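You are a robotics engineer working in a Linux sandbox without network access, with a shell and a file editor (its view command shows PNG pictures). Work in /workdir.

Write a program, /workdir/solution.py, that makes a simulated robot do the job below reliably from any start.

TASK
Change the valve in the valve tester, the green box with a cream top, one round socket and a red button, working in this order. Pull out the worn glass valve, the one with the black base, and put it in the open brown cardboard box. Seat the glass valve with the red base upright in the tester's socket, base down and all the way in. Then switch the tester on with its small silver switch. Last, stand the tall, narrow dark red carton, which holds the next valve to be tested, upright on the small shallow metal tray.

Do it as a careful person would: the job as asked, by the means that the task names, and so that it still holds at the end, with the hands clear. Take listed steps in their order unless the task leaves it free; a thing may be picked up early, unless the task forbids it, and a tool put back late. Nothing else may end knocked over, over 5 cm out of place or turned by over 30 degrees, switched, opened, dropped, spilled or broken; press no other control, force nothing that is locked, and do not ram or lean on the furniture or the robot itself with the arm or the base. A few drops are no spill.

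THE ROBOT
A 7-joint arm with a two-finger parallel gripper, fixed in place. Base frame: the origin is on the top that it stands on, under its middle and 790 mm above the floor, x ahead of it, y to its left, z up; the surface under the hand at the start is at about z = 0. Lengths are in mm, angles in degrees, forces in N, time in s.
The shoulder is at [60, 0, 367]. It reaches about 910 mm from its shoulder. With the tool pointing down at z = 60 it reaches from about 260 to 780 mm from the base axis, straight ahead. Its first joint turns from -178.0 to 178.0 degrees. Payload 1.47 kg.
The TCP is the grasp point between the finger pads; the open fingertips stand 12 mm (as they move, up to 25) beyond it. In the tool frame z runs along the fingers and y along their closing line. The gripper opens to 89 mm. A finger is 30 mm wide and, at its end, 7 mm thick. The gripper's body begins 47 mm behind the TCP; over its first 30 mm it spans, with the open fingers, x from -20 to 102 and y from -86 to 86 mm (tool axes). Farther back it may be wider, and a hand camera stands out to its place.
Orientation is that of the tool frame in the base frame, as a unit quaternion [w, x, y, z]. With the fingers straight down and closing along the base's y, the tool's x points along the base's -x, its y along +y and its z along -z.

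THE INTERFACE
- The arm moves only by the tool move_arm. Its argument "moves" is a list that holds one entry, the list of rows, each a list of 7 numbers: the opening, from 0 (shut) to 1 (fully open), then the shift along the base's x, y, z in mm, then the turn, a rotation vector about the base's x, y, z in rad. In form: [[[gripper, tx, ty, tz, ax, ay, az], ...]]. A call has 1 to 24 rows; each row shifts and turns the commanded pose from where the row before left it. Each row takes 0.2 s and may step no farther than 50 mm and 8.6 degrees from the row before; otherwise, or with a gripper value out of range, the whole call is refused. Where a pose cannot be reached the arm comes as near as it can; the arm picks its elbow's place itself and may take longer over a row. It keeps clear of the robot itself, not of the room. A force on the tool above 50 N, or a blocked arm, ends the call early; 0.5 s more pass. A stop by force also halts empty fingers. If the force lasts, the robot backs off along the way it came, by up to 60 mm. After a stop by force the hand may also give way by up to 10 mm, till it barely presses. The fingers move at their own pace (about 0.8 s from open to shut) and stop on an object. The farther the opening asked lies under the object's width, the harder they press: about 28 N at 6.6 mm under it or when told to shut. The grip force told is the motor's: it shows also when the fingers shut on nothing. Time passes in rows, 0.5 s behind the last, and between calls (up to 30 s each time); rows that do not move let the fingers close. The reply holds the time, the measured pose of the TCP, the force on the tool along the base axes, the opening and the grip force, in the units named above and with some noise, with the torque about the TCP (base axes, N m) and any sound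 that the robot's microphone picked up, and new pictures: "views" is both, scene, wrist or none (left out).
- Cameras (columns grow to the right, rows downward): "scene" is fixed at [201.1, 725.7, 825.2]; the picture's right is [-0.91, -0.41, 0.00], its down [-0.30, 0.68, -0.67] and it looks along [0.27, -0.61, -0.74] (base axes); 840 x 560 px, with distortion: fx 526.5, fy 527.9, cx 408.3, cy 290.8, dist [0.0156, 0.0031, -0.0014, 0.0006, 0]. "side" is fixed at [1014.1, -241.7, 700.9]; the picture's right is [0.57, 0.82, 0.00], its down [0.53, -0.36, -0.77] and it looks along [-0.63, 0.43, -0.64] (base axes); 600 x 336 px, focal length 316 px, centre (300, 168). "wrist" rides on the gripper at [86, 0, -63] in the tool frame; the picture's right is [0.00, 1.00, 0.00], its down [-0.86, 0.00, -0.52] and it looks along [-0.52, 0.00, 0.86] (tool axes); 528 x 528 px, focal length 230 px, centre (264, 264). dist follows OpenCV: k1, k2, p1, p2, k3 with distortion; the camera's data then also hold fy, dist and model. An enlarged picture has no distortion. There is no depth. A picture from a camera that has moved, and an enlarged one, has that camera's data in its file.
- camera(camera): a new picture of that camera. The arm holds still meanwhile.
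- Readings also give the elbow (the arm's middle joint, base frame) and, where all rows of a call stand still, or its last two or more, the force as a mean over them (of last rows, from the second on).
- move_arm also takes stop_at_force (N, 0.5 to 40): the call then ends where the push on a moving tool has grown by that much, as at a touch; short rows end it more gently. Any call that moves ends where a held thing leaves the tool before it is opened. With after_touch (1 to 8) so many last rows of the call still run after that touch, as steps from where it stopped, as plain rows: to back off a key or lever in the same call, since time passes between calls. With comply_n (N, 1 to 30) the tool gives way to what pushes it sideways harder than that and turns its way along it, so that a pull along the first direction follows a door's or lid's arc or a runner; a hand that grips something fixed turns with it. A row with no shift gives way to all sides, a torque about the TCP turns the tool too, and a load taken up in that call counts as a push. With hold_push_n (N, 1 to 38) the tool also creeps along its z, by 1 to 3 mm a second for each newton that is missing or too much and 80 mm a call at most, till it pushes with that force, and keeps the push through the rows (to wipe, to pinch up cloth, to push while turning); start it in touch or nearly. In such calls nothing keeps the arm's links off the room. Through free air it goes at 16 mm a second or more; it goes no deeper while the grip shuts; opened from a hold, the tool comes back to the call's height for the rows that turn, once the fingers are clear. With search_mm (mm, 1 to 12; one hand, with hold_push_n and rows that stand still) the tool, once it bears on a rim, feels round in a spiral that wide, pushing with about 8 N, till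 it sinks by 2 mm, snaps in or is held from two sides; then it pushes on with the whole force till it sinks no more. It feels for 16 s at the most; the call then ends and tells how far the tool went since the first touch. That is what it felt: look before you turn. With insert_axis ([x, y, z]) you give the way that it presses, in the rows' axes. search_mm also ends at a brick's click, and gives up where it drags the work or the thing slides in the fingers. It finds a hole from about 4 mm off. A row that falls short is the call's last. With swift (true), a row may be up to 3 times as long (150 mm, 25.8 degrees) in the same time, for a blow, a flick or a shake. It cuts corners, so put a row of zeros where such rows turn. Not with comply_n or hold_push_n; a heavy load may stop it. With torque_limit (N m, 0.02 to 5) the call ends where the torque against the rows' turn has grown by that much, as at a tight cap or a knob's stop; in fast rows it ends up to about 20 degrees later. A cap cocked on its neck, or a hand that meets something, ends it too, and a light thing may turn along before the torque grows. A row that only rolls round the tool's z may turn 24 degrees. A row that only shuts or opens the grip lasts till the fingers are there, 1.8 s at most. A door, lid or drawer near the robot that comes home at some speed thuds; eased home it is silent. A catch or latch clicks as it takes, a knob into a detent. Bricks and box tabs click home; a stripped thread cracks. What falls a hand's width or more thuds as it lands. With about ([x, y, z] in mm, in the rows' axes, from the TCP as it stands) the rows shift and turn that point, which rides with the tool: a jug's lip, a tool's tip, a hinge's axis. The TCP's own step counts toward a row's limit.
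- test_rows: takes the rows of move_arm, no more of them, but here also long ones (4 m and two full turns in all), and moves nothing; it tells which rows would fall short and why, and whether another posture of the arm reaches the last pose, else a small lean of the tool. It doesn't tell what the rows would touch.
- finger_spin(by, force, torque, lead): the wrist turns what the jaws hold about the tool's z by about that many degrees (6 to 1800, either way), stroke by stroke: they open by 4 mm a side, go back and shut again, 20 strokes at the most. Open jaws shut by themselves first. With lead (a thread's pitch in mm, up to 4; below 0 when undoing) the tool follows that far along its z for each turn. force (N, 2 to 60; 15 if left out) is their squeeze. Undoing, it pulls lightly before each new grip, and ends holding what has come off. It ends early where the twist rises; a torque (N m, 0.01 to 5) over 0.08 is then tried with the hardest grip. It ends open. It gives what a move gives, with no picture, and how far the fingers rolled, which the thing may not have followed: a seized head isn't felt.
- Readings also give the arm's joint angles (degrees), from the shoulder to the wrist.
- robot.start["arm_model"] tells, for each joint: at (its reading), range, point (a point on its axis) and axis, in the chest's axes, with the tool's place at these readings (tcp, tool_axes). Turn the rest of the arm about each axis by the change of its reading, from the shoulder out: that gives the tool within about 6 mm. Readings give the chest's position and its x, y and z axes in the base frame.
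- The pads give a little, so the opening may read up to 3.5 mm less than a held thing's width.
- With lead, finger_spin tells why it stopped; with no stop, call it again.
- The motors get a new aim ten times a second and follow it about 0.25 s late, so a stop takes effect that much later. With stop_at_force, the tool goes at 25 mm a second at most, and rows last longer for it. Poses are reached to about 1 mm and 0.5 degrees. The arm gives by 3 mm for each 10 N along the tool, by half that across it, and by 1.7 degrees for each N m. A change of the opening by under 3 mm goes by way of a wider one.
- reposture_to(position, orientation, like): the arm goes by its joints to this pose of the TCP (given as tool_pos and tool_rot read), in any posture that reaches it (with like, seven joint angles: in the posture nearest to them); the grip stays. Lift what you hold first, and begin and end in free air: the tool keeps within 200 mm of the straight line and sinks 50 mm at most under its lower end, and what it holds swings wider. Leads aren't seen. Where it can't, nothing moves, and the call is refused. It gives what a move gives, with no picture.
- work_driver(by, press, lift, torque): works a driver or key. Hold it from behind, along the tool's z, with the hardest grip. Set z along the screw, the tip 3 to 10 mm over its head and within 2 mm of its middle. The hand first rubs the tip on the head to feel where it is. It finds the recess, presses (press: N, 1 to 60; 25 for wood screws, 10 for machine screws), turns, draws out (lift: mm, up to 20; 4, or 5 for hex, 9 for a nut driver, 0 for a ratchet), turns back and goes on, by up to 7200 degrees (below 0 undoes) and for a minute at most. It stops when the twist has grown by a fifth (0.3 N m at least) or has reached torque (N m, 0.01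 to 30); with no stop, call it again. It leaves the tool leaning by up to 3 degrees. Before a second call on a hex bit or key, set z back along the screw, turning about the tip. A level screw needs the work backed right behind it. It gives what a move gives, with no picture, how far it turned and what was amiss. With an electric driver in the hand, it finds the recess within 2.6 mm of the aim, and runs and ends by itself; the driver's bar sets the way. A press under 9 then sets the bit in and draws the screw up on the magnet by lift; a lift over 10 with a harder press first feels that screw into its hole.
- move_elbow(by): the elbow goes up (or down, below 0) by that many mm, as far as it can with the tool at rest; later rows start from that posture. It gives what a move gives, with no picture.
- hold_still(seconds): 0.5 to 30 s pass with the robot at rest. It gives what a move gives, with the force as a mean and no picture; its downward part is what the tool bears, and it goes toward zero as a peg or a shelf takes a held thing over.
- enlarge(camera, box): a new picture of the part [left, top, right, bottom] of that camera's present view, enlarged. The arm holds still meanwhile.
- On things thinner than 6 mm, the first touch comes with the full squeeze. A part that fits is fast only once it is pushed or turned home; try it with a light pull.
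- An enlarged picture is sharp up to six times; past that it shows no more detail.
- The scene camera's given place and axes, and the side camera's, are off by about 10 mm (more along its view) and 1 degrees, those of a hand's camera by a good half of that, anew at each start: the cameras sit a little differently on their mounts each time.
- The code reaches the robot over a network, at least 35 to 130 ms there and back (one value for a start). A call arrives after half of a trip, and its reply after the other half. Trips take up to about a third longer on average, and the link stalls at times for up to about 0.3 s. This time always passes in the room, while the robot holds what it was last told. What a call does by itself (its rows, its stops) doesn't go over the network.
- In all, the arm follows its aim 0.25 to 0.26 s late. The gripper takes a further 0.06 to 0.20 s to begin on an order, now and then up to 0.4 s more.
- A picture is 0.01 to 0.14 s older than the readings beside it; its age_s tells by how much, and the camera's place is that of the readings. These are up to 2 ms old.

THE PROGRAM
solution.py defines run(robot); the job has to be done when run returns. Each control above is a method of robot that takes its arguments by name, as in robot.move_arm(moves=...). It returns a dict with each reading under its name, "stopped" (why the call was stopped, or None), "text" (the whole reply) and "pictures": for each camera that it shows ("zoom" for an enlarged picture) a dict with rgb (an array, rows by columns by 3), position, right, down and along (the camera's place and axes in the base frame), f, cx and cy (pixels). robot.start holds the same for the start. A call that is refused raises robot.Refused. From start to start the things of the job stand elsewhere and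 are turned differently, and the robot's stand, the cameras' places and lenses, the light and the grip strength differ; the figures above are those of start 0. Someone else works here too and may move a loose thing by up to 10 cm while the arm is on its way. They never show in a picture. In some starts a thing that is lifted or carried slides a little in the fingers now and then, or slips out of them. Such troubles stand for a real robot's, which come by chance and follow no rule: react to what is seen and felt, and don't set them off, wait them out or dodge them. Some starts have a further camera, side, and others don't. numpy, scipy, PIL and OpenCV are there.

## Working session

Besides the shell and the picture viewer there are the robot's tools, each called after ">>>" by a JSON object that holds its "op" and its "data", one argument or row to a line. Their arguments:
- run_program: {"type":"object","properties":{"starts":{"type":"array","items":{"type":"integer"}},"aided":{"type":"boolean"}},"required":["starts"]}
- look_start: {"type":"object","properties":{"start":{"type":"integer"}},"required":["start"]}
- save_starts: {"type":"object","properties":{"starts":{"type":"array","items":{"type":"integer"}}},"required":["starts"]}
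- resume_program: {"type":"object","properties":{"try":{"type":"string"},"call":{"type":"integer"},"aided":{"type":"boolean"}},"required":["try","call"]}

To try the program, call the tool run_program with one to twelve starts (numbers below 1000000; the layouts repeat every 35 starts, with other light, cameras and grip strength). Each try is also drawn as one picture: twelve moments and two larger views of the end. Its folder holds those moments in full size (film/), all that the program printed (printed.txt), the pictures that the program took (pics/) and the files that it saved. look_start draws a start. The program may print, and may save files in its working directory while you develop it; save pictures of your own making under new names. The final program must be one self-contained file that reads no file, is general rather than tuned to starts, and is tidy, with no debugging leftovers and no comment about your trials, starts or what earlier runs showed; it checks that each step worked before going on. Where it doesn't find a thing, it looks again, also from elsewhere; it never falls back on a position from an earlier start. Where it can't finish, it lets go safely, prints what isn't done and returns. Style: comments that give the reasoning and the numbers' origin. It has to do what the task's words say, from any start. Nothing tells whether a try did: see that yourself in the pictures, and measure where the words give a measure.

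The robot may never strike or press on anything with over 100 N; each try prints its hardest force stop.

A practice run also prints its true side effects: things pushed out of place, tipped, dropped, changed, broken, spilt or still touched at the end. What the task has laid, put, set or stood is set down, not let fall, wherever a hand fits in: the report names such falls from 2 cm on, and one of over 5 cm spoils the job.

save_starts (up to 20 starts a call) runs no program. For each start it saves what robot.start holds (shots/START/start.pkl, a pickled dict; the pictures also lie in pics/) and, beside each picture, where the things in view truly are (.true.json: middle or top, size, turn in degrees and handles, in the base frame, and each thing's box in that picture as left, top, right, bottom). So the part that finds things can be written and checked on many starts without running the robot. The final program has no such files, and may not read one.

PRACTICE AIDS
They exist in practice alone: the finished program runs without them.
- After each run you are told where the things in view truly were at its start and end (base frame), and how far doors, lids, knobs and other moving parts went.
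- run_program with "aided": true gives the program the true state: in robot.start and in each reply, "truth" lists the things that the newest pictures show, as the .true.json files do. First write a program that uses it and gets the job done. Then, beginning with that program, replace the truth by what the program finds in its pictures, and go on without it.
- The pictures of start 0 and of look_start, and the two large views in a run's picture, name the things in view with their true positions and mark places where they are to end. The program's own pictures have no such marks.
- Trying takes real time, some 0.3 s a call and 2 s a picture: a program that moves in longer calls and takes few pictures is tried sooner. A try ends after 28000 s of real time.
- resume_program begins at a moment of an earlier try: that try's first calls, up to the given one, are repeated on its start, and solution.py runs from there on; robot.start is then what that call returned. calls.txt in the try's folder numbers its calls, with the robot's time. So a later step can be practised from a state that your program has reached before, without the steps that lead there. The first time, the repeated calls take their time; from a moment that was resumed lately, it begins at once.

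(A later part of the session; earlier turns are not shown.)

>>> {"op": "run_program", "data": {
  "starts": [20,21,22,23,24,25,26,27],
  "aided": false
}}

```text
start 20: the program ran to its end; ended at 270 s after 146 calls; force stops 0; side effects: none; picture: runs/031_start20/film.png
truly, at the start (base frame, mm): power valve middle [732.0, -53.0, 105.0], turned -45.0 degrees; mailing carton middle [606.0, 595.0, 50.0], turned 39.0 degrees; power valve middle [639.0, 64.0, 41.0], turned 48.0 degrees; valve tester socket top [732.0, -53.0, 63.0], turned -135.0 degrees; valve tester power switch middle [753.0, 68.0, 72.0], turned to -0.0 degrees (shut 0.0, open 50.0); boxed power valve middle [604.0, 26.0, 48.0], turned 47.0 degrees; parts tray middle [691.0, 161.0, 7.0], turned -42.0 degrees; metronome pendulum catch middle [446.0, 148.0, 202.0], turned to -0.0 degrees (shut 0.0, open 70.0); metronome pendulum middle [440.0, 154.0, 131.0], turned to 0.0 degrees (shut -28.0, open 28.0); metronome middle [471.0, 123.0, 105.0], turned -135.0 degrees; metronome winding key middle [424.0, 71.0, 40.0], turned to -0.0 degrees (shut 0.0, open 360.0); soldering iron middle [412.0, 13.0, 43.0], turned -135.0 degrees; jack plug with its wire hooked on middle [235.0, -128.0, 88.0], turned -135.0 degrees; solder wire dispenser middle [371.0, -102.0, 31.0], turned -135.0 degrees; spring vice sprung jaw middle [218.0, -135.0, 77.0], slid to 0.5 (shut 0.0, open 16.0); soldering station power switch middle [577.0, -155.0, 64.0], turned to -0.0 degrees (shut 0.0, open 50.0)
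truly, at the end (base frame, mm): power valve middle [590.0, 585.0, 47.0], turned -3.0 degrees; mailing carton middle [606.0, 595.0, 50.0], turned 39.0 degrees; power valve middle [734.0, -53.0, 105.0], turned -22.0 degrees; valve tester socket top [732.0, -53.0, 63.0], turned -135.0 degrees; valve tester power switch middle [760.0, 60.0, 72.0], turned to 50.0 degrees (shut 0.0, open 50.0); boxed power valve middle [689.0, 160.0, 50.0], turned 134.0 degrees; parts tray middle [691.0, 161.0, 7.0], turned -42.0 degrees; metronome pendulum catch middle [446.0, 148.0, 202.0], turned to -0.0 degrees (shut 0.0, open 70.0); metronome pendulum middle [440.0, 154.0, 131.0], turned to 0.0 degrees (shut -28.0, open 28.0); metronome middle [471.0, 123.0, 105.0], turned -135.0 degrees; metronome winding key middle [424.0, 71.0, 40.0], turned to -0.0 degrees (shut 0.0, open 360.0); soldering iron middle [412.0, 13.0, 43.0], turned -135.0 degrees; valve tester test button middle [714.0, 36.0, 63.0], slid to -0.0 (shut 0.0, open 2.0); radio microphone pack middle [650.0, 290.0, 28.0], turned -135.0 degrees; battery meter test button middle [724.0, 229.0, 29.0], slid to -0.0 (shut 0.0, open 2.0); radio microphone pack middle [597.0, 343.0, 28.0], turned -135.0 degrees
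truly, parts that move: valve tester power switch turns from 0 (shut) to 50 (open) degrees: -0 at the start, -0 to 50 on the way, 50 at the end; metronome pendulum catch turns from 0 (shut) to 70 (open) degrees: -0 at the start, -0 to -0 on the way, -0 at the end; metronome pendulum turns from -28 (shut) to 28 (open) degrees: 0 at the start, 0 to 0 on the way, 0 at the end; metronome winding key turns from 0 (shut) to 360 (open) degrees: -0 at the start, -0 to -0 on the way, -0 at the end; spring vice sprung jaw slides from 0 (shut) to 16 (open) mm: 0.5 at the start, 0.5 to 0.5 on the way, 0.5 at the end; soldering station power switch turns from 0 (shut) to 50 (open) degrees: -0 at the start, -0 to -0 on the way, -0 at the end; soldering station heat knob turns from 0 (shut) to 270 (open) degrees: 0 at the start, 0 to 0 on the way, 0 at the end; valve tester test button slides from 0 (shut) to 2 (open) mm: -0 at the start, -0 to -0 on the way, -0 at the end
All steps are done.

start 21: the program ran to its end; ended at 240 s after 122 calls; force stops 0; side effects: none; picture: runs/031_start21/film.png
truly, at the start (base frame, mm): power valve middle [697.0, -88.0, 105.0], turned -45.0 degrees; mailing carton middle [370.0, 400.0, 50.0], turned -30.0 degrees; power valve middle [550.0, -11.0, 41.0], turned 4.0 degrees; valve tester socket top [697.0, -88.0, 63.0], turned -135.0 degrees; valve tester power switch middle [717.0, 32.0, 72.0], turned to -0.0 degrees (shut 0.0, open 50.0); boxed power valve middle [621.0, 44.0, 48.0], turned 116.0 degrees; parts tray middle [527.0, 207.0, 7.0], turned 44.0 degrees; fume extractor fan wheel middle [396.0, -382.0, 115.0], turned to 0.0 degrees (shut 0.0, open 360.0); soldering station heat knob middle [492.0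, -244.0, 62.0], turned to 0.0 degrees (shut 0.0, open 270.0); soldering station power switch middle [541.0, -190.0, 64.0], turned to -0.0 degrees (shut 0.0, open 50.0); fume extractor middle [396.0, -382.0, 101.0], turned -135.0 degrees; solder wire dispenser middle [336.0, -138.0, 31.0], turned -135.0 degrees; soldering station middle [530.0, -247.0, 48.0], turned -135.0 degrees; soldering iron middle [377.0, -23.0, 43.0], turned -135.0 degrees; jack plug with its wire hooked on middle [200.0, -163.0, 88.0], turned -135.0 degrees; fume extractor power switch middle [388.0, -310.0, 17.0], turned to -0.0 degrees (shut 0.0, open 50.0)
truly, at the end (base frame, mm): power valve middle [374.0, 403.0, 47.0], turned 7.0 degrees; mailing carton middle [370.0, 401.0, 50.0], turned -30.0 degrees; power valve middle [697.0, -89.0, 105.0], turned 18.0 degrees; valve tester socket top [697.0, -88.0, 63.0], turned -135.0 degrees; valve tester power switch middle [725.0, 25.0, 72.0], turned to 50.0 degrees (shut 0.0, open 50.0); boxed power valve middle [526.0, 207.0, 50.0], turned 44.0 degrees; parts tray middle [527.0, 207.0, 7.0], turned 44.0 degrees; metronome pendulum catch middle [410.0, 113.0, 202.0], turned to -0.0 degrees (shut 0.0, open 70.0); metronome pendulum middle [405.0, 118.0, 131.0], turned to 0.0 degrees (shut -28.0, open 28.0); metronome middle [436.0, 88.0, 105.0], turned -135.0 degrees; radio microphone pack middle [562.0, 308.0, 28.0], turned -135.0 degrees; radio microphone pack middle [615.0, 255.0, 28.0], turned -135.0 degrees; radio microphone pack middle [612.0, 357.0, 28.0], turned -135.0 degrees; radio microphone pack middle [665.0, 304.0, 28.0], turned -135.0 degrees; battery meter test button middle [689.0, 194.0, 29.0], slid to -0.0 (shut 0.0, open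 2.0); metronome winding key middle [389.0, 35.0, 40.0], turned to -0.0 degrees (shut 0.0, open 360.0)
truly, parts that move: valve tester power switch turns from 0 (shut) to 50 (open) degrees: -0 at the start, -0 to 50 on the way, 50 at the end; fume extractor fan wheel turns from 0 (shut) to 360 (open) degrees: 0 at the start, 0 to 0 on the way, 0 at the end; soldering station heat knob turns from 0 (shut) to 270 (open) degrees: 0 at the start, 0 to 0 on the way, 0 at the end; soldering station power switch turns from 0 (shut) to 50 (open) degrees: -0 at the start, -0 to -0 on the way, -0 at the end; fume extractor power switch turns from 0 (shut) to 50 (open) degrees: -0 at the start, -0 to -0 on the way, -0 at the end; metronome pendulum catch turns from 0 (shut) to 70 (open) degrees: -0 at the start, -0 to -0 on the way, -0 at the end; metronome pendulum turns from -28 (shut) to 28 (open) degrees: 0 at the start, 0 to 0 on the way, 0 at the end; metronome winding key turns from 0 (shut) to 360 (open) degrees: -0 at the start, -0 to -0 on the way, -0 at the end
All steps are done.

start 22: the program ran to its end; ended at 242 s after 117 calls; force stops 0; side effects: none; picture: runs/031_start22/film.png
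truly, at the start (base frame, mm): power valve middle [697.0, -88.0, 105.0], turned -45.0 degrees; mailing carton middle [383.0, 472.0, 50.0], turned -138.0 degrees; power valve middle [413.0, 212.0, 41.0], turned -6.0 degrees; valve tester socket top [697.0, -88.0, 63.0], turned -135.0 degrees; valve tester power switch middle [717.0, 32.0, 72.0], turned to -0.0 degrees (shut 0.0, open 50.0); boxed power valve middle [531.0, 7.0, 48.0], turned -109.0 degrees; parts tray middle [629.0, 103.0, 7.0], turned 130.0 degrees; metronome pendulum catch middle [410.0, 113.0, 202.0], turned to -0.0 degrees (shut 0.0, open 70.0); metronome pendulum middle [405.0, 118.0, 131.0], turned to 0.0 degrees (shut -28.0, open 28.0); metronome middle [436.0, 88.0, 105.0], turned -135.0 degrees; metronome winding key middle [389.0, 35.0, 40.0], turned to -0.0 degrees (shut 0.0, open 360.0); soldering iron middle [377.0, -23.0, 43.0], turned -135.0 degrees; valve tester test button middle [679.0, 0.0, 63.0], slid to -0.0 (shut 0.0, open 2.0); radio microphone pack middle [615.0, 255.0, 28.0], turned -135.0 degrees; radio microphone pack middle [562.0, 308.0, 28.0], turned -135.0 degrees; battery meter test button middle [689.0, 194.0, 29.0], slid to -0.0 (shut 0.0, open 2.0)
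truly, at the end (base frame, mm): power valve middle [382.0, 467.0, 47.0], turned 78.0 degrees; mailing carton middle [383.0, 472.0, 50.0], turned -138.0 degrees; power valve middle [698.0, -88.0, 105.0], turned -5.0 degrees; valve tester socket top [697.0, -88.0, 63.0], turned -135.0 degrees; valve tester power switch middle [725.0, 25.0, 72.0], turned to 50.0 degrees (shut 0.0, open 50.0); boxed power valve middle [628.0, 102.0, 50.0], turned -50.0 degrees; parts tray middle [629.0, 103.0, 7.0], turned 130.0 degrees; metronome pendulum catch middle [410.0, 113.0, 202.0], turned to -0.0 degrees (shut 0.0, open 70.0); metronome pendulum middle [405.0, 118.0, 131.0], turned to 0.0 degrees (shut -28.0, open 28.0); metronome middle [436.0, 88.0, 105.0], turned -135.0 degrees; valve tester test button middle [679.0, 0.0, 63.0], slid to -0.0 (shut 0.0, open 2.0); radio microphone pack middle [615.0, 255.0, 28.0], turned -135.0 degrees; battery meter test button middle [689.0, 194.0, 29.0], slid to -0.0 (shut 0.0, open 2.0); radio microphone pack middle [562.0, 308.0, 28.0], turned -135.0 degrees; soldering iron middle [377.0, -23.0, 43.0], turned -135.0 degrees; radio microphone pack middle [665.0, 304.0, 28.0], turned -135.0 degrees
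truly, parts that move: valve tester power switch turns from 0 (shut) to 50 (open) degrees: -0 at the start, -0 to 50 on the way, 50 at the end; metronome pendulum catch turns from 0 (shut) to 70 (open) degrees: -0 at the start, -0 to -0 on the way, -0 at the end; metronome pendulum turns from -28 (shut) to 28 (open) degrees: 0 at the start, 0 to 0 on the way, 0 at the end; metronome winding key turns from 0 (shut) to 360 (open) degrees: -0 at the start, -0 to -0 on the way, -0 at the end; valve tester test button slides from 0 (shut) to 2 (open) mm: -0 at the start, -0 to -0 on the way, -0 at the end; battery meter test button slides from 0 (shut) to 2 (open) mm: -0 at the start, -0 to -0 on the way, -0 at the end; soldering station power switch turns from 0 (shut) to 50 (open) degrees: -0 at the start, -0 to -0 on the way, -0 at the end; soldering station heat knob turns from 0 (shut) to 270 (open) degrees: 0 at the start, 0 to 0 on the way, 0 at the end
All steps are done.

start 23: the program ran to its end; ended at 238 s after 112 calls; force stops 0; side effects: none; picture: runs/031_start23/film.png
truly, at the start (base frame, mm): power valve middle [732.0, -53.0, 105.0], turned -45.0 degrees; mailing carton middle [497.0, 563.0, 50.0], turned 37.0 degrees; power valve middle [380.0, 417.0, 41.0], turned 63.0 degrees; valve tester socket top [732.0, -53.0, 63.0], turned -135.0 degrees; valve tester power switch middle [753.0, 68.0, 72.0], turned to -0.0 degrees (shut 0.0, open 50.0); boxed power valve middle [416.0, 265.0, 48.0], turned -91.0 degrees; parts tray middle [691.0, 161.0, 7.0], turned -42.0 degrees; metronome pendulum catch middle [446.0, 148.0, 202.0], turned to -0.0 degrees (shut 0.0, open 70.0); metronome pendulum middle [440.0, 154.0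, 131.0], turned to 0.0 degrees (shut -28.0, open 28.0); metronome middle [471.0, 123.0, 105.0], turned -135.0 degrees; metronome winding key middle [424.0, 71.0, 40.0], turned to -0.0 degrees (shut 0.0, open 360.0); soldering iron middle [412.0, 13.0, 43.0], turned -135.0 degrees; jack plug with its wire hooked on middle [235.0, -128.0, 88.0], turned -135.0 degrees; solder wire dispenser middle [371.0, -102.0, 31.0], turned -135.0 degrees; soldering station power switch middle [577.0, -155.0, 64.0], turned to -0.0 degrees (shut 0.0, open 50.0); spring vice sprung jaw middle [218.0, -135.0, 77.0], slid to 0.5 (shut 0.0, open 16.0)
truly, at the end (base frame, mm): power valve middle [489.0, 562.0, 47.0], turned 77.0 degrees; mailing carton middle [497.0, 563.0, 50.0], turned 37.0 degrees; power valve middle [734.0, -53.0, 105.0], turned 6.0 degrees; valve tester socket top [732.0, -53.0, 63.0], turned -135.0 degrees; valve tester power switch middle [760.0, 60.0, 72.0], turned to 49.9 degrees (shut 0.0, open 50.0); boxed power valve middle [692.0, 163.0, 50.0], turned -45.0 degrees; parts tray middle [691.0, 161.0, 7.0], turned -42.0 degrees; metronome pendulum catch middle [446.0, 148.0, 202.0], turned to -0.0 degrees (shut 0.0, open 70.0); metronome pendulum middle [440.0, 154.0, 131.0], turned to 0.0 degrees (shut -28.0, open 28.0); metronome middle [471.0, 123.0, 105.0], turned -135.0 degrees; metronome winding key middle [424.0, 71.0, 40.0], turned to -0.0 degrees (shut 0.0, open 360.0); soldering iron middle [412.0, 13.0, 43.0], turned -135.0 degrees; valve tester test button middle [714.0, 36.0, 63.0], slid to -0.0 (shut 0.0, open 2.0); radio microphone pack middle [650.0, 290.0, 28.0], turned -135.0 degrees; battery meter test button middle [724.0, 229.0, 29.0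], slid to -0.0 (shut 0.0, open 2.0); radio microphone pack middle [597.0, 343.0, 28.0], turned -135.0 degrees
truly, parts that move: valve tester power switch turns from 0 (shut) to 50 (open) degrees: -0 at the start, -0 to 49.9 on the way, 49.9 at the end; metronome pendulum catch turns from 0 (shut) to 70 (open) degrees: -0 at the start, -0 to -0 on the way, -0 at the end; metronome pendulum turns from -28 (shut) to 28 (open) degrees: 0 at the start, 0 to 0 on the way, 0 at the end; metronome winding key turns from 0 (shut) to 360 (open) degrees: -0 at the start, -0 to -0 on the way, -0 at the end; soldering station power switch turns from 0 (shut) to 50 (open) degrees: -0 at the start, -0 to -0 on the way, -0 at the end; spring vice sprung jaw slides from 0 (shut) to 16 (open) mm: 0.5 at the start, 0.5 to 0.5 on the way, 0.5 at the end; soldering station heat knob turns from 0 (shut) to 270 (open) degrees: 0 at the start, 0 to 0 on the way, 0 at the end; valve tester test button slides from 0 (shut) to 2 (open) mm: -0 at the start, -0 to -0 on the way, -0 at the end
All steps are done.

start 24: the program ran to its end; ended at 248 s after 120 calls; force stops 0; side effects: none; picture: runs/031_start24/film.png
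truly, at the start (base frame, mm): power valve middle [767.0, -17.0, 105.0], turned -45.0 degrees; mailing carton middle [470.0, 433.0, 50.0], turned -123.0 degrees; power valve middle [571.0, 296.0, 41.0], turned 172.0 degrees; valve tester socket top [767.0, -17.0, 63.0], turned -135.0 degrees; valve tester power switch middle [788.0, 103.0, 72.0], turned to -0.0 degrees (shut 0.0, open 50.0); boxed power valve middle [624.0, 250.0, 48.0], turned -21.0 degrees; parts tray middle [665.0, 136.0, 7.0], turned 77.0 degrees; soldering station heat knob middle [563.0, -173.0, 62.0], turned to 0.0 degrees (shut 0.0, open 270.0); fume extractor fan wheel middle [467.0, -311.0, 115.0], turned to 0.0 degrees (shut 0.0, open 360.0); solder wire dispenser middle [406.0, -67.0, 31.0], turned -135.0 degrees; jack plug with its wire hooked on middle [270.0, -92.0, 88.0], turned -135.0 degrees; soldering station power switch middle [612.0, -119.0, 64.0], turned to -0.0 degrees (shut 0.0, open 50.0); soldering iron middle [447.0, 48.0, 43.0], turned -135.0 degrees; metronome pendulum catch middle [481.0, 184.0, 202.0], turned to -0.0 degrees (shut 0.0, open 70.0); spring vice sprung jaw middle [254.0, -100.0, 77.0], slid to 0.5 (shut 0.0, open 16.0); fume extractor middle [467.0, -311.0, 101.0], turned -135.0 degrees
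truly, at the end (base frame, mm): power valve middle [471.0, 427.0, 47.0], turned 13.0 degrees; mailing carton middle [470.0, 433.0, 50.0], turned -123.0 degrees; power valve middle [768.0, -17.0, 105.0], turned -169.0 degrees; valve tester socket top [767.0, -17.0, 63.0], turned -135.0 degrees; valve tester power switch middle [796.0, 95.0, 72.0], turned to 50.0 degrees (shut 0.0, open 50.0); boxed power valve middle [664.0, 136.0, 50.0], turned -107.0 degrees; parts tray middle [665.0, 136.0, 7.0], turned 77.0 degrees; metronome pendulum catch middle [481.0, 184.0, 202.0], turned to -0.0 degrees (shut 0.0, open 70.0); metronome pendulum middle [476.0, 189.0, 131.0], turned to 0.0 degrees (shut -28.0, open 28.0); metronome middle [507.0, 158.0, 105.0], turned -135.0 degrees; metronome winding key middle [459.0, 106.0, 40.0], turned to -0.0 degrees (shut 0.0, open 360.0); soldering iron middle [447.0, 48.0, 43.0], turned -135.0 degrees; valve tester test button middle [750.0, 71.0, 63.0], slid to -0.0 (shut 0.0, open 2.0); soldering iron cord middle [616.0, -41.0, 11.0]; soldering station power switch middle [612.0, -119.0, 64.0], turned to -0.0 degrees (shut 0.0, open 50.0); radio microphone pack middle [686.0, 326.0, 28.0], turned -135.0 degrees
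truly, parts that move: valve tester power switch turns from 0 (shut) to 50 (open) degrees: -0 at the start, -0 to 50 on the way, 50 at the end; soldering station heat knob turns from 0 (shut) to 270 (open) degrees: 0 at the start, 0 to 0 on the way, 0 at the end; fume extractor fan wheel turns from 0 (shut) to 360 (open) degrees: 0 at the start, 0 to 0 on the way, 0 at the end; soldering station power switch turns from 0 (shut) to 50 (open) degrees: -0 at the start, -0 to -0 on the way, -0 at the end; metronome pendulum catch turns from 0 (shut) to 70 (open) degrees: -0 at the start, -0 to -0 on the way, -0 at the end; spring vice sprung jaw slides from 0 (shut) to 16 (open) mm: 0.5 at the start, 0.5 to 0.5 on the way, 0.5 at the end; metronome pendulum turns from -28 (shut) to 28 (open) degrees: 0 at the start, 0 to 0 on the way, 0 at the end; metronome winding key turns from 0 (shut) to 360 (open) degrees: -0 at the start, -0 to -0 on the way, -0 at the end
All steps are done.

start 25: the program ran to its end; ended at 247 s after 125 calls; force stops 0; side effects: none; picture: runs/031_start25/film.png
truly, at the start (base frame, mm): power valve middle [732.0, -53.0, 105.0], turned -45.0 degrees; mailing carton middle [490.0, 525.0, 50.0], turned -98.0 degrees; power valve middle [576.0, 284.0, 41.0], turned 132.0 degrees; valve tester socket top [732.0, -53.0, 63.0], turned -135.0 degrees; valve tester power switch middle [753.0, 68.0, 72.0], turned to -0.0 degrees (shut 0.0, open 50.0); boxed power valve middle [588.0, 38.0, 48.0], turned 98.0 degrees; parts tray middle [660.0, 121.0, 7.0], turned -137.0 degrees; metronome pendulum catch middle [446.0, 148.0, 202.0], turned to -0.0 degrees (shut 0.0, open 70.0); metronome pendulum middle [440.0, 154.0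, 131.0], turned to 0.0 degrees (shut -28.0, open 28.0); metronome middle [471.0, 123.0, 105.0], turned -135.0 degrees; metronome winding key middle [424.0, 71.0, 40.0], turned to -0.0 degrees (shut 0.0, open 360.0)
truly, at the end (base frame, mm): power valve middle [494.0, 522.0, 47.0], turned 40.0 degrees; mailing carton middle [490.0, 525.0, 50.0], turned -98.0 degrees; power valve middle [732.0, -53.0, 105.0], turned 39.0 degrees; valve tester socket top [732.0, -53.0, 63.0], turned -135.0 degrees; valve tester power switch middle [760.0, 60.0, 72.0], turned to 50.0 degrees (shut 0.0, open 50.0); boxed power valve middle [660.0, 120.0, 50.0], turned 41.0 degrees; parts tray middle [660.0, 121.0, 7.0], turned -137.0 degrees; metronome pendulum catch middle [446.0, 148.0, 202.0], turned to -0.0 degrees (shut 0.0, open 70.0); metronome pendulum middle [440.0, 154.0, 131.0], turned to 0.0 degrees (shut -28.0, open 28.0); metronome middle [471.0, 123.0, 105.0], turned -135.0 degrees; metronome winding key middle [424.0, 71.0, 40.0], turned to -0.0 degrees (shut 0.0, open 360.0); soldering iron middle [412.0, 13.0, 43.0], turned -135.0 degrees; valve tester test button middle [714.0, 36.0, 63.0], slid to -0.0 (shut 0.0, open 2.0); radio microphone pack middle [650.0, 290.0, 28.0], turned -135.0 degrees; battery meter test button middle [724.0, 229.0, 29.0], slid to -0.0 (shut 0.0, open 2.0); radio microphone pack middle [597.0, 343.0, 28.0], turned -135.0 degrees
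truly, parts that move: valve tester power switch turns from 0 (shut) to 50 (open) degrees: -0 at the start, -0 to 50 on the way, 50 at the end; metronome pendulum catch turns from 0 (shut) to 70 (open) degrees: -0 at the start, -0 to -0 on the way, -0 at the end; metronome pendulum turns from -28 (shut) to 28 (open) degrees: 0 at the start, 0 to 0 on the way, 0 at the end; metronome winding key turns from 0 (shut) to 360 (open) degrees: -0 at the start, -0 to -0 on the way, -0 at the end; soldering station power switch turns from 0 (shut) to 50 (open) degrees: -0 at the start, -0 to -0 on the way, -0 at the end; soldering station heat knob turns from 0 (shut) to 270 (open) degrees: 0 at the start, 0 to 0 on the way, 0 at the end; valve tester test button slides from 0 (shut) to 2 (open) mm: -0 at the start, -0 to -0 on the way, -0 at the end; battery meter test button slides from 0 (shut) to 2 (open) mm: -0 at the start, -0 to -0 on the way, -0 at the end
All steps are done.

start 26: the program ran to its end; ended at 342 s after 172 calls; force stops 0; side effects: none; picture: runs/031_start26/film.png
truly, at the start (base frame, mm): power valve middle [732.0, -53.0, 105.0], turned -45.0 degrees; mailing carton middle [560.0, 600.0, 50.0], turned 156.0 degrees; power valve middle [401.0, 336.0, 41.0], turned -107.0 degrees; valve tester socket top [732.0, -53.0, 63.0], turned -135.0 degrees; valve tester power switch middle [753.0, 68.0, 72.0], turned to -0.0 degrees (shut 0.0, open 50.0); boxed power valve middle [633.0, 80.0, 48.0], turned 111.0 degrees; parts tray middle [658.0, 178.0, 7.0], turned -30.0 degrees; fume extractor fan wheel middle [432.0, -346.0, 115.0], turned to 0.0 degrees (shut 0.0, open 360.0); soldering station heat knob middle [527.0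, -209.0, 62.0], turned to 0.0 degrees (shut 0.0, open 270.0); fume extractor middle [431.0, -346.0, 101.0], turned -135.0 degrees; jack plug with its wire hooked on middle [235.0, -128.0, 88.0], turned -135.0 degrees; spring vice sprung jaw middle [218.0, -135.0, 77.0], slid to 0.5 (shut 0.0, open 16.0); solder wire dispenser middle [371.0, -102.0, 31.0], turned -135.0 degrees; soldering station power switch middle [577.0, -155.0, 64.0], turned to -0.0 degrees (shut 0.0, open 50.0); fume extractor power switch middle [423.0, -274.0, 17.0], turned to -0.0 degrees (shut 0.0, open 50.0); cable tag printer power switch middle [281.0, -411.0, 87.0], turned to -0.0 degrees (shut 0.0, open 50.0)
truly, at the end (base frame, mm): power valve middle [585.0, 580.0, 47.0], turned 37.0 degrees; mailing carton middle [561.0, 600.0, 50.0], turned 156.0 degrees; power valve middle [734.0, -53.0, 105.0], turned -156.0 degrees; valve tester socket top [732.0, -53.0, 63.0], turned -135.0 degrees; valve tester power switch middle [760.0, 60.0, 72.0], turned to 50.0 degrees (shut 0.0, open 50.0); boxed power valve middle [657.0, 177.0, 50.0], turned 147.0 degrees; parts tray middle [658.0, 178.0, 7.0], turned -30.0 degrees; metronome pendulum catch middle [446.0, 148.0, 202.0], turned to -0.0 degrees (shut 0.0, open 70.0); metronome pendulum middle [440.0, 154.0, 131.0], turned to 0.0 degrees (shut -28.0, open 28.0); metronome middle [471.0, 123.0, 105.0], turned -135.0 degrees; metronome winding key middle [424.0, 71.0, 40.0], turned to -0.0 degrees (shut 0.0, open 360.0); soldering iron middle [412.0, 13.0, 43.0], turned -135.0 degrees; valve tester test button middle [714.0, 36.0, 63.0], slid to -0.0 (shut 0.0, open 2.0); radio microphone pack middle [650.0, 290.0, 28.0], turned -135.0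 degrees; battery meter test button middle [724.0, 229.0, 29.0], slid to -0.0 (shut 0.0, open 2.0); radio microphone pack middle [597.0, 343.0, 28.0], turned -135.0 degrees
truly, parts that move: valve tester power switch turns from 0 (shut) to 50 (open) degrees: -0 at the start, -0 to 50 on the way, 50 at the end; fume extractor fan wheel turns from 0 (shut) to 360 (open) degrees: 0 at the start, 0 to 0 on the way, 0 at the end; soldering station heat knob turns from 0 (shut) to 270 (open) degrees: 0 at the start, 0 to 0 on the way, 0 at the end; spring vice sprung jaw slides from 0 (shut) to 16 (open) mm: 0.5 at the start, 0.5 to 0.5 on the way, 0.5 at the end; soldering station power switch turns from 0 (shut) to 50 (open) degrees: -0 at the start, -0 to -0 on the way, -0 at the end; fume extractor power switch turns from 0 (shut) to 50 (open) degrees: -0 at the start, -0 to -0 on the way, -0 at the end; cable tag printer power switch turns from 0 (shut) to 50 (open) degrees: -0 at the start, -0 to -0 on the way, -0 at the end; metronome pendulum catch turns from 0 (shut) to 70 (open) degrees: -0 at the start, -0 to -0 on the way, -0 at the end
Trying again: the cardboard box is no longer where it was
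Trying again: the hand has no room at the metal tray
All steps are done.

start 27: the program ran to its end; ended at 235 s after 123 calls; force stops 0; side effects: none; picture: runs/031_start27/film.png
truly, at the start (base frame, mm): power valve middle [732.0, -53.0, 105.0], turned -45.0 degrees; mailing carton middle [408.0, 438.0, 50.0], turned 75.0 degrees; power valve middle [685.0, 190.0, 41.0], turned -126.0 degrees; valve tester socket top [732.0, -53.0, 63.0], turned -135.0 degrees; valve tester power switch middle [753.0, 68.0, 72.0], turned to -0.0 degrees (shut 0.0, open 50.0); boxed power valve middle [605.0, 196.0, 48.0], turned 144.0 degrees; parts tray middle [647.0, 104.0, 7.0], turned 26.0 degrees; metronome pendulum catch middle [446.0, 148.0, 202.0], turned to -0.0 degrees (shut 0.0, open 70.0); metronome pendulum middle [441.0, 153.0, 131.0], turned to 0.0 degrees (shut -28.0, open 28.0); metronome middle [471.0, 123.0, 105.0], turned -135.0 degrees; metronome winding key middle [424.0, 70.0, 40.0], turned to -0.0 degrees (shut 0.0, open 360.0); soldering iron middle [412.0, 12.0, 43.0], turned -135.0 degrees; jack plug with its wire hooked on middle [235.0, -128.0, 88.0], turned -135.0 degrees
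truly, at the end (base frame, mm): power valve middle [408.0, 431.0, 47.0], turned 31.0 degrees; mailing carton middle [408.0, 438.0, 50.0], turned 75.0 degrees; power valve middle [731.0, -53.0, 105.0], turned -156.0 degrees; valve tester socket top [732.0, -53.0, 63.0], turned -135.0 degrees; valve tester power switch middle [760.0, 60.0, 72.0], turned to 50.0 degrees (shut 0.0, open 50.0); boxed power valve middle [648.0, 104.0, 50.0], turned 110.0 degrees; parts tray middle [647.0, 104.0, 7.0], turned 26.0 degrees; metronome pendulum catch middle [446.0, 148.0, 202.0], turned to -0.0 degrees (shut 0.0, open 70.0); metronome pendulum middle [441.0, 153.0, 131.0], turned to 0.0 degrees (shut -28.0, open 28.0); metronome middle [471.0, 123.0, 105.0], turned -135.0 degrees; metronome winding key middle [424.0, 70.0, 40.0], turned to -0.0 degrees (shut 0.0, open 360.0); soldering iron middle [412.0, 12.0, 43.0], turned -135.0 degrees; valve tester test button middle [714.0, 35.0, 63.0], slid to -0.0 (shut 0.0, open 2.0); radio microphone pack middle [651.0, 290.0, 28.0], turned -135.0 degrees; battery meter test button middle [724.0, 229.0, 29.0], slid to -0.0 (shut 0.0, open 2.0); radio microphone pack middle [598.0, 343.0, 28.0], turned -135.0 degrees
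truly, parts that move: valve tester power switch turns from 0 (shut) to 50 (open) degrees: -0 at the start, -0 to 50 on the way, 50 at the end; metronome pendulum catch turns from 0 (shut) to 70 (open) degrees: -0 at the start, -0 to -0 on the way, -0 at the end; metronome pendulum turns from -28 (shut) to 28 (open) degrees: 0 at the start, 0 to 0 on the way, 0 at the end; metronome winding key turns from 0 (shut) to 360 (open) degrees: -0 at the start, -0 to -0 on the way, -0 at the end; soldering station power switch turns from 0 (shut) to 50 (open) degrees: -0 at the start, -0 to -0 on the way, -0 at the end; soldering station heat knob turns from 0 (shut) to 270 (open) degrees: 0 at the start, 0 to 0 on the way, 0 at the end; valve tester test button slides from 0 (shut) to 2 (open) mm: -0 at the start, -0 to -0 on the way, -0 at the end; battery meter test button slides from 0 (shut) to 2 (open) mm: -0 at the start, -0 to -0 on the way, -0 at the end
All steps are done.
```

View /workdir/runs/031_start26/film.png

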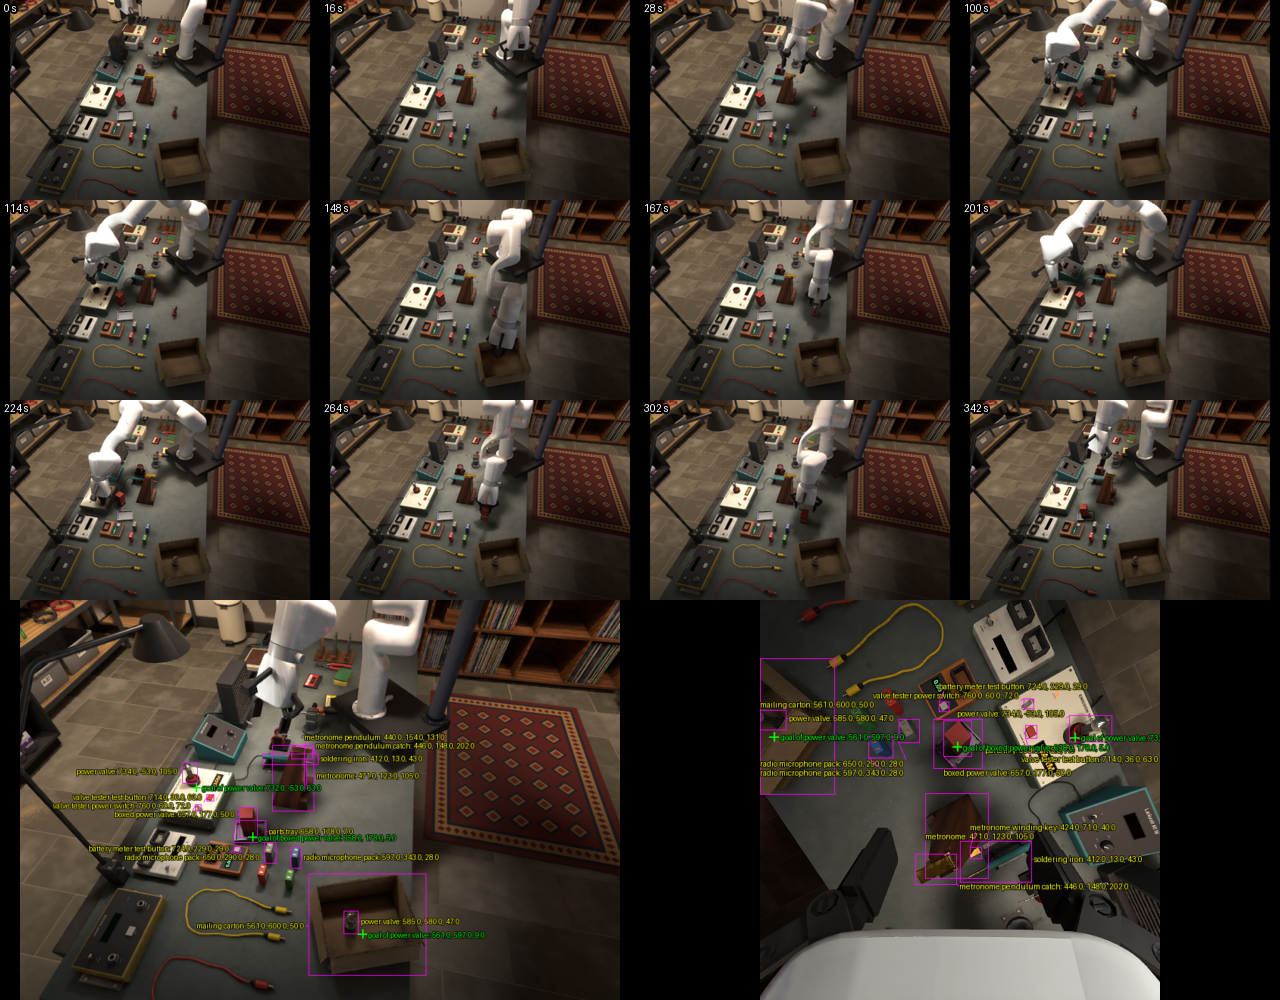

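```bash
cd /workdir; ls runs/031_start26 runs/031_start26/pics | head -120; cut -c1-170 runs/031_start26/calls.txt | sed -n 18,60p
```

```text
runs/031_start26:
calls.txt
film
film.png
pics
printed.txt
solution.py

runs/031_start26/pics:
000_scene.json
000_scene.png
000_side.json
000_side.png
000_wrist.json
000_wrist.png
004_wrist.json
004_wrist.png
007_wrist.json
007_wrist.png
009_wrist.json
009_wrist.png
012_wrist.json
012_wrist.png
014_wrist.json
014_wrist.png
016_wrist.json
016_wrist.png
019_wrist.json
019_wrist.png
021_wrist.json
021_wrist.png
024_wrist.json
024_wrist.png
026_wrist.json
026_wrist.png
029_wrist.json
029_wrist.png
031_wrist.json
031_wrist.png
034_wrist.json
034_wrist.png
036_wrist.json
036_wrist.png
039_wrist.json
039_wrist.png
042_wrist.json
042_wrist.png
054_wrist.json
054_wrist.png
058_wrist.json
058_wrist.png
060_wrist.json
060_wrist.png
063_wrist.json
063_wrist.png
065_wrist.json
065_wrist.png
067_wrist.json
067_wrist.png
070_wrist.json
070_wrist.png
079_wrist.json
079_wrist.png
083_zoom.json
083_zoom.png
092_zoom.json
092_zoom.png
099_wrist.json
099_wrist.png
101_zoom.json
101_zoom.png
113_zoom.json
113_zoom.png
115_wrist.json
115_wrist.png
128_wrist.json
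128_wrist.png
130_wrist.json
130_wrist.png
137_wrist.json
137_wrist.png
145_wrist.json
145_wrist.png
146_wrist.json
146_wrist.png
149_wrist.json
149_wrist.png
162_wrist.json
162_wrist.png
164_wrist.json
164_wrist.png
166_wrist.json
166_wrist.png
168_wrist.json
168_wrist.png
170_wrist.json
170_wrist.png
173_wrist.json
173_wrist.png
178_wrist.json
178_wrist.png
186_wrist.json
186_wrist.png
187_wrist.json
187_wrist.png
195_wrist.json
195_wrist.png
18 22.4 s move_arm
19 23.6 s move_arm
20 24.7 s move_arm
21 26.1 s move_arm
22 27.1 s move_arm
23 28.3 s move_arm
24 29.4 s move_arm
25 30.6 s move_arm
26 31.6 s move_arm
27 59.3 s move_arm
28 60.3 s move_arm
29 63.4 s move_arm
30 64.4 s move_arm
31 67.5 s move_arm
32 68.5 s move_arm
33 100.3 s move_arm
34 101.3 s move_arm
35 102.8 s move_arm
36 103.7 s move_arm
37 107.1 s move_arm
38 108.1 s move_arm
39 109.2 s move_arm
40 110.9 s move_arm
41 111.9 s move_arm
42 113.7 s move_arm
43 119.7 s move_arm
44 121.5 s move_arm
45 122.4 s move_arm
46 124.1 s move_arm
47 125.1 s move_arm
48 126.8 s move_arm
49 127.8 s move_arm
50 129.2 s move_arm
51 130.3 s move_arm
52 132.1 s move_arm
53 133.1 s move_arm
54 134.6 s move_arm
55 135.6 s move_arm
56 147.9 s move_arm
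57 149.0 s move_arm
58 150.8 s move_arm
59 152.0 s move_arm
60 153.0 s move_arm
```

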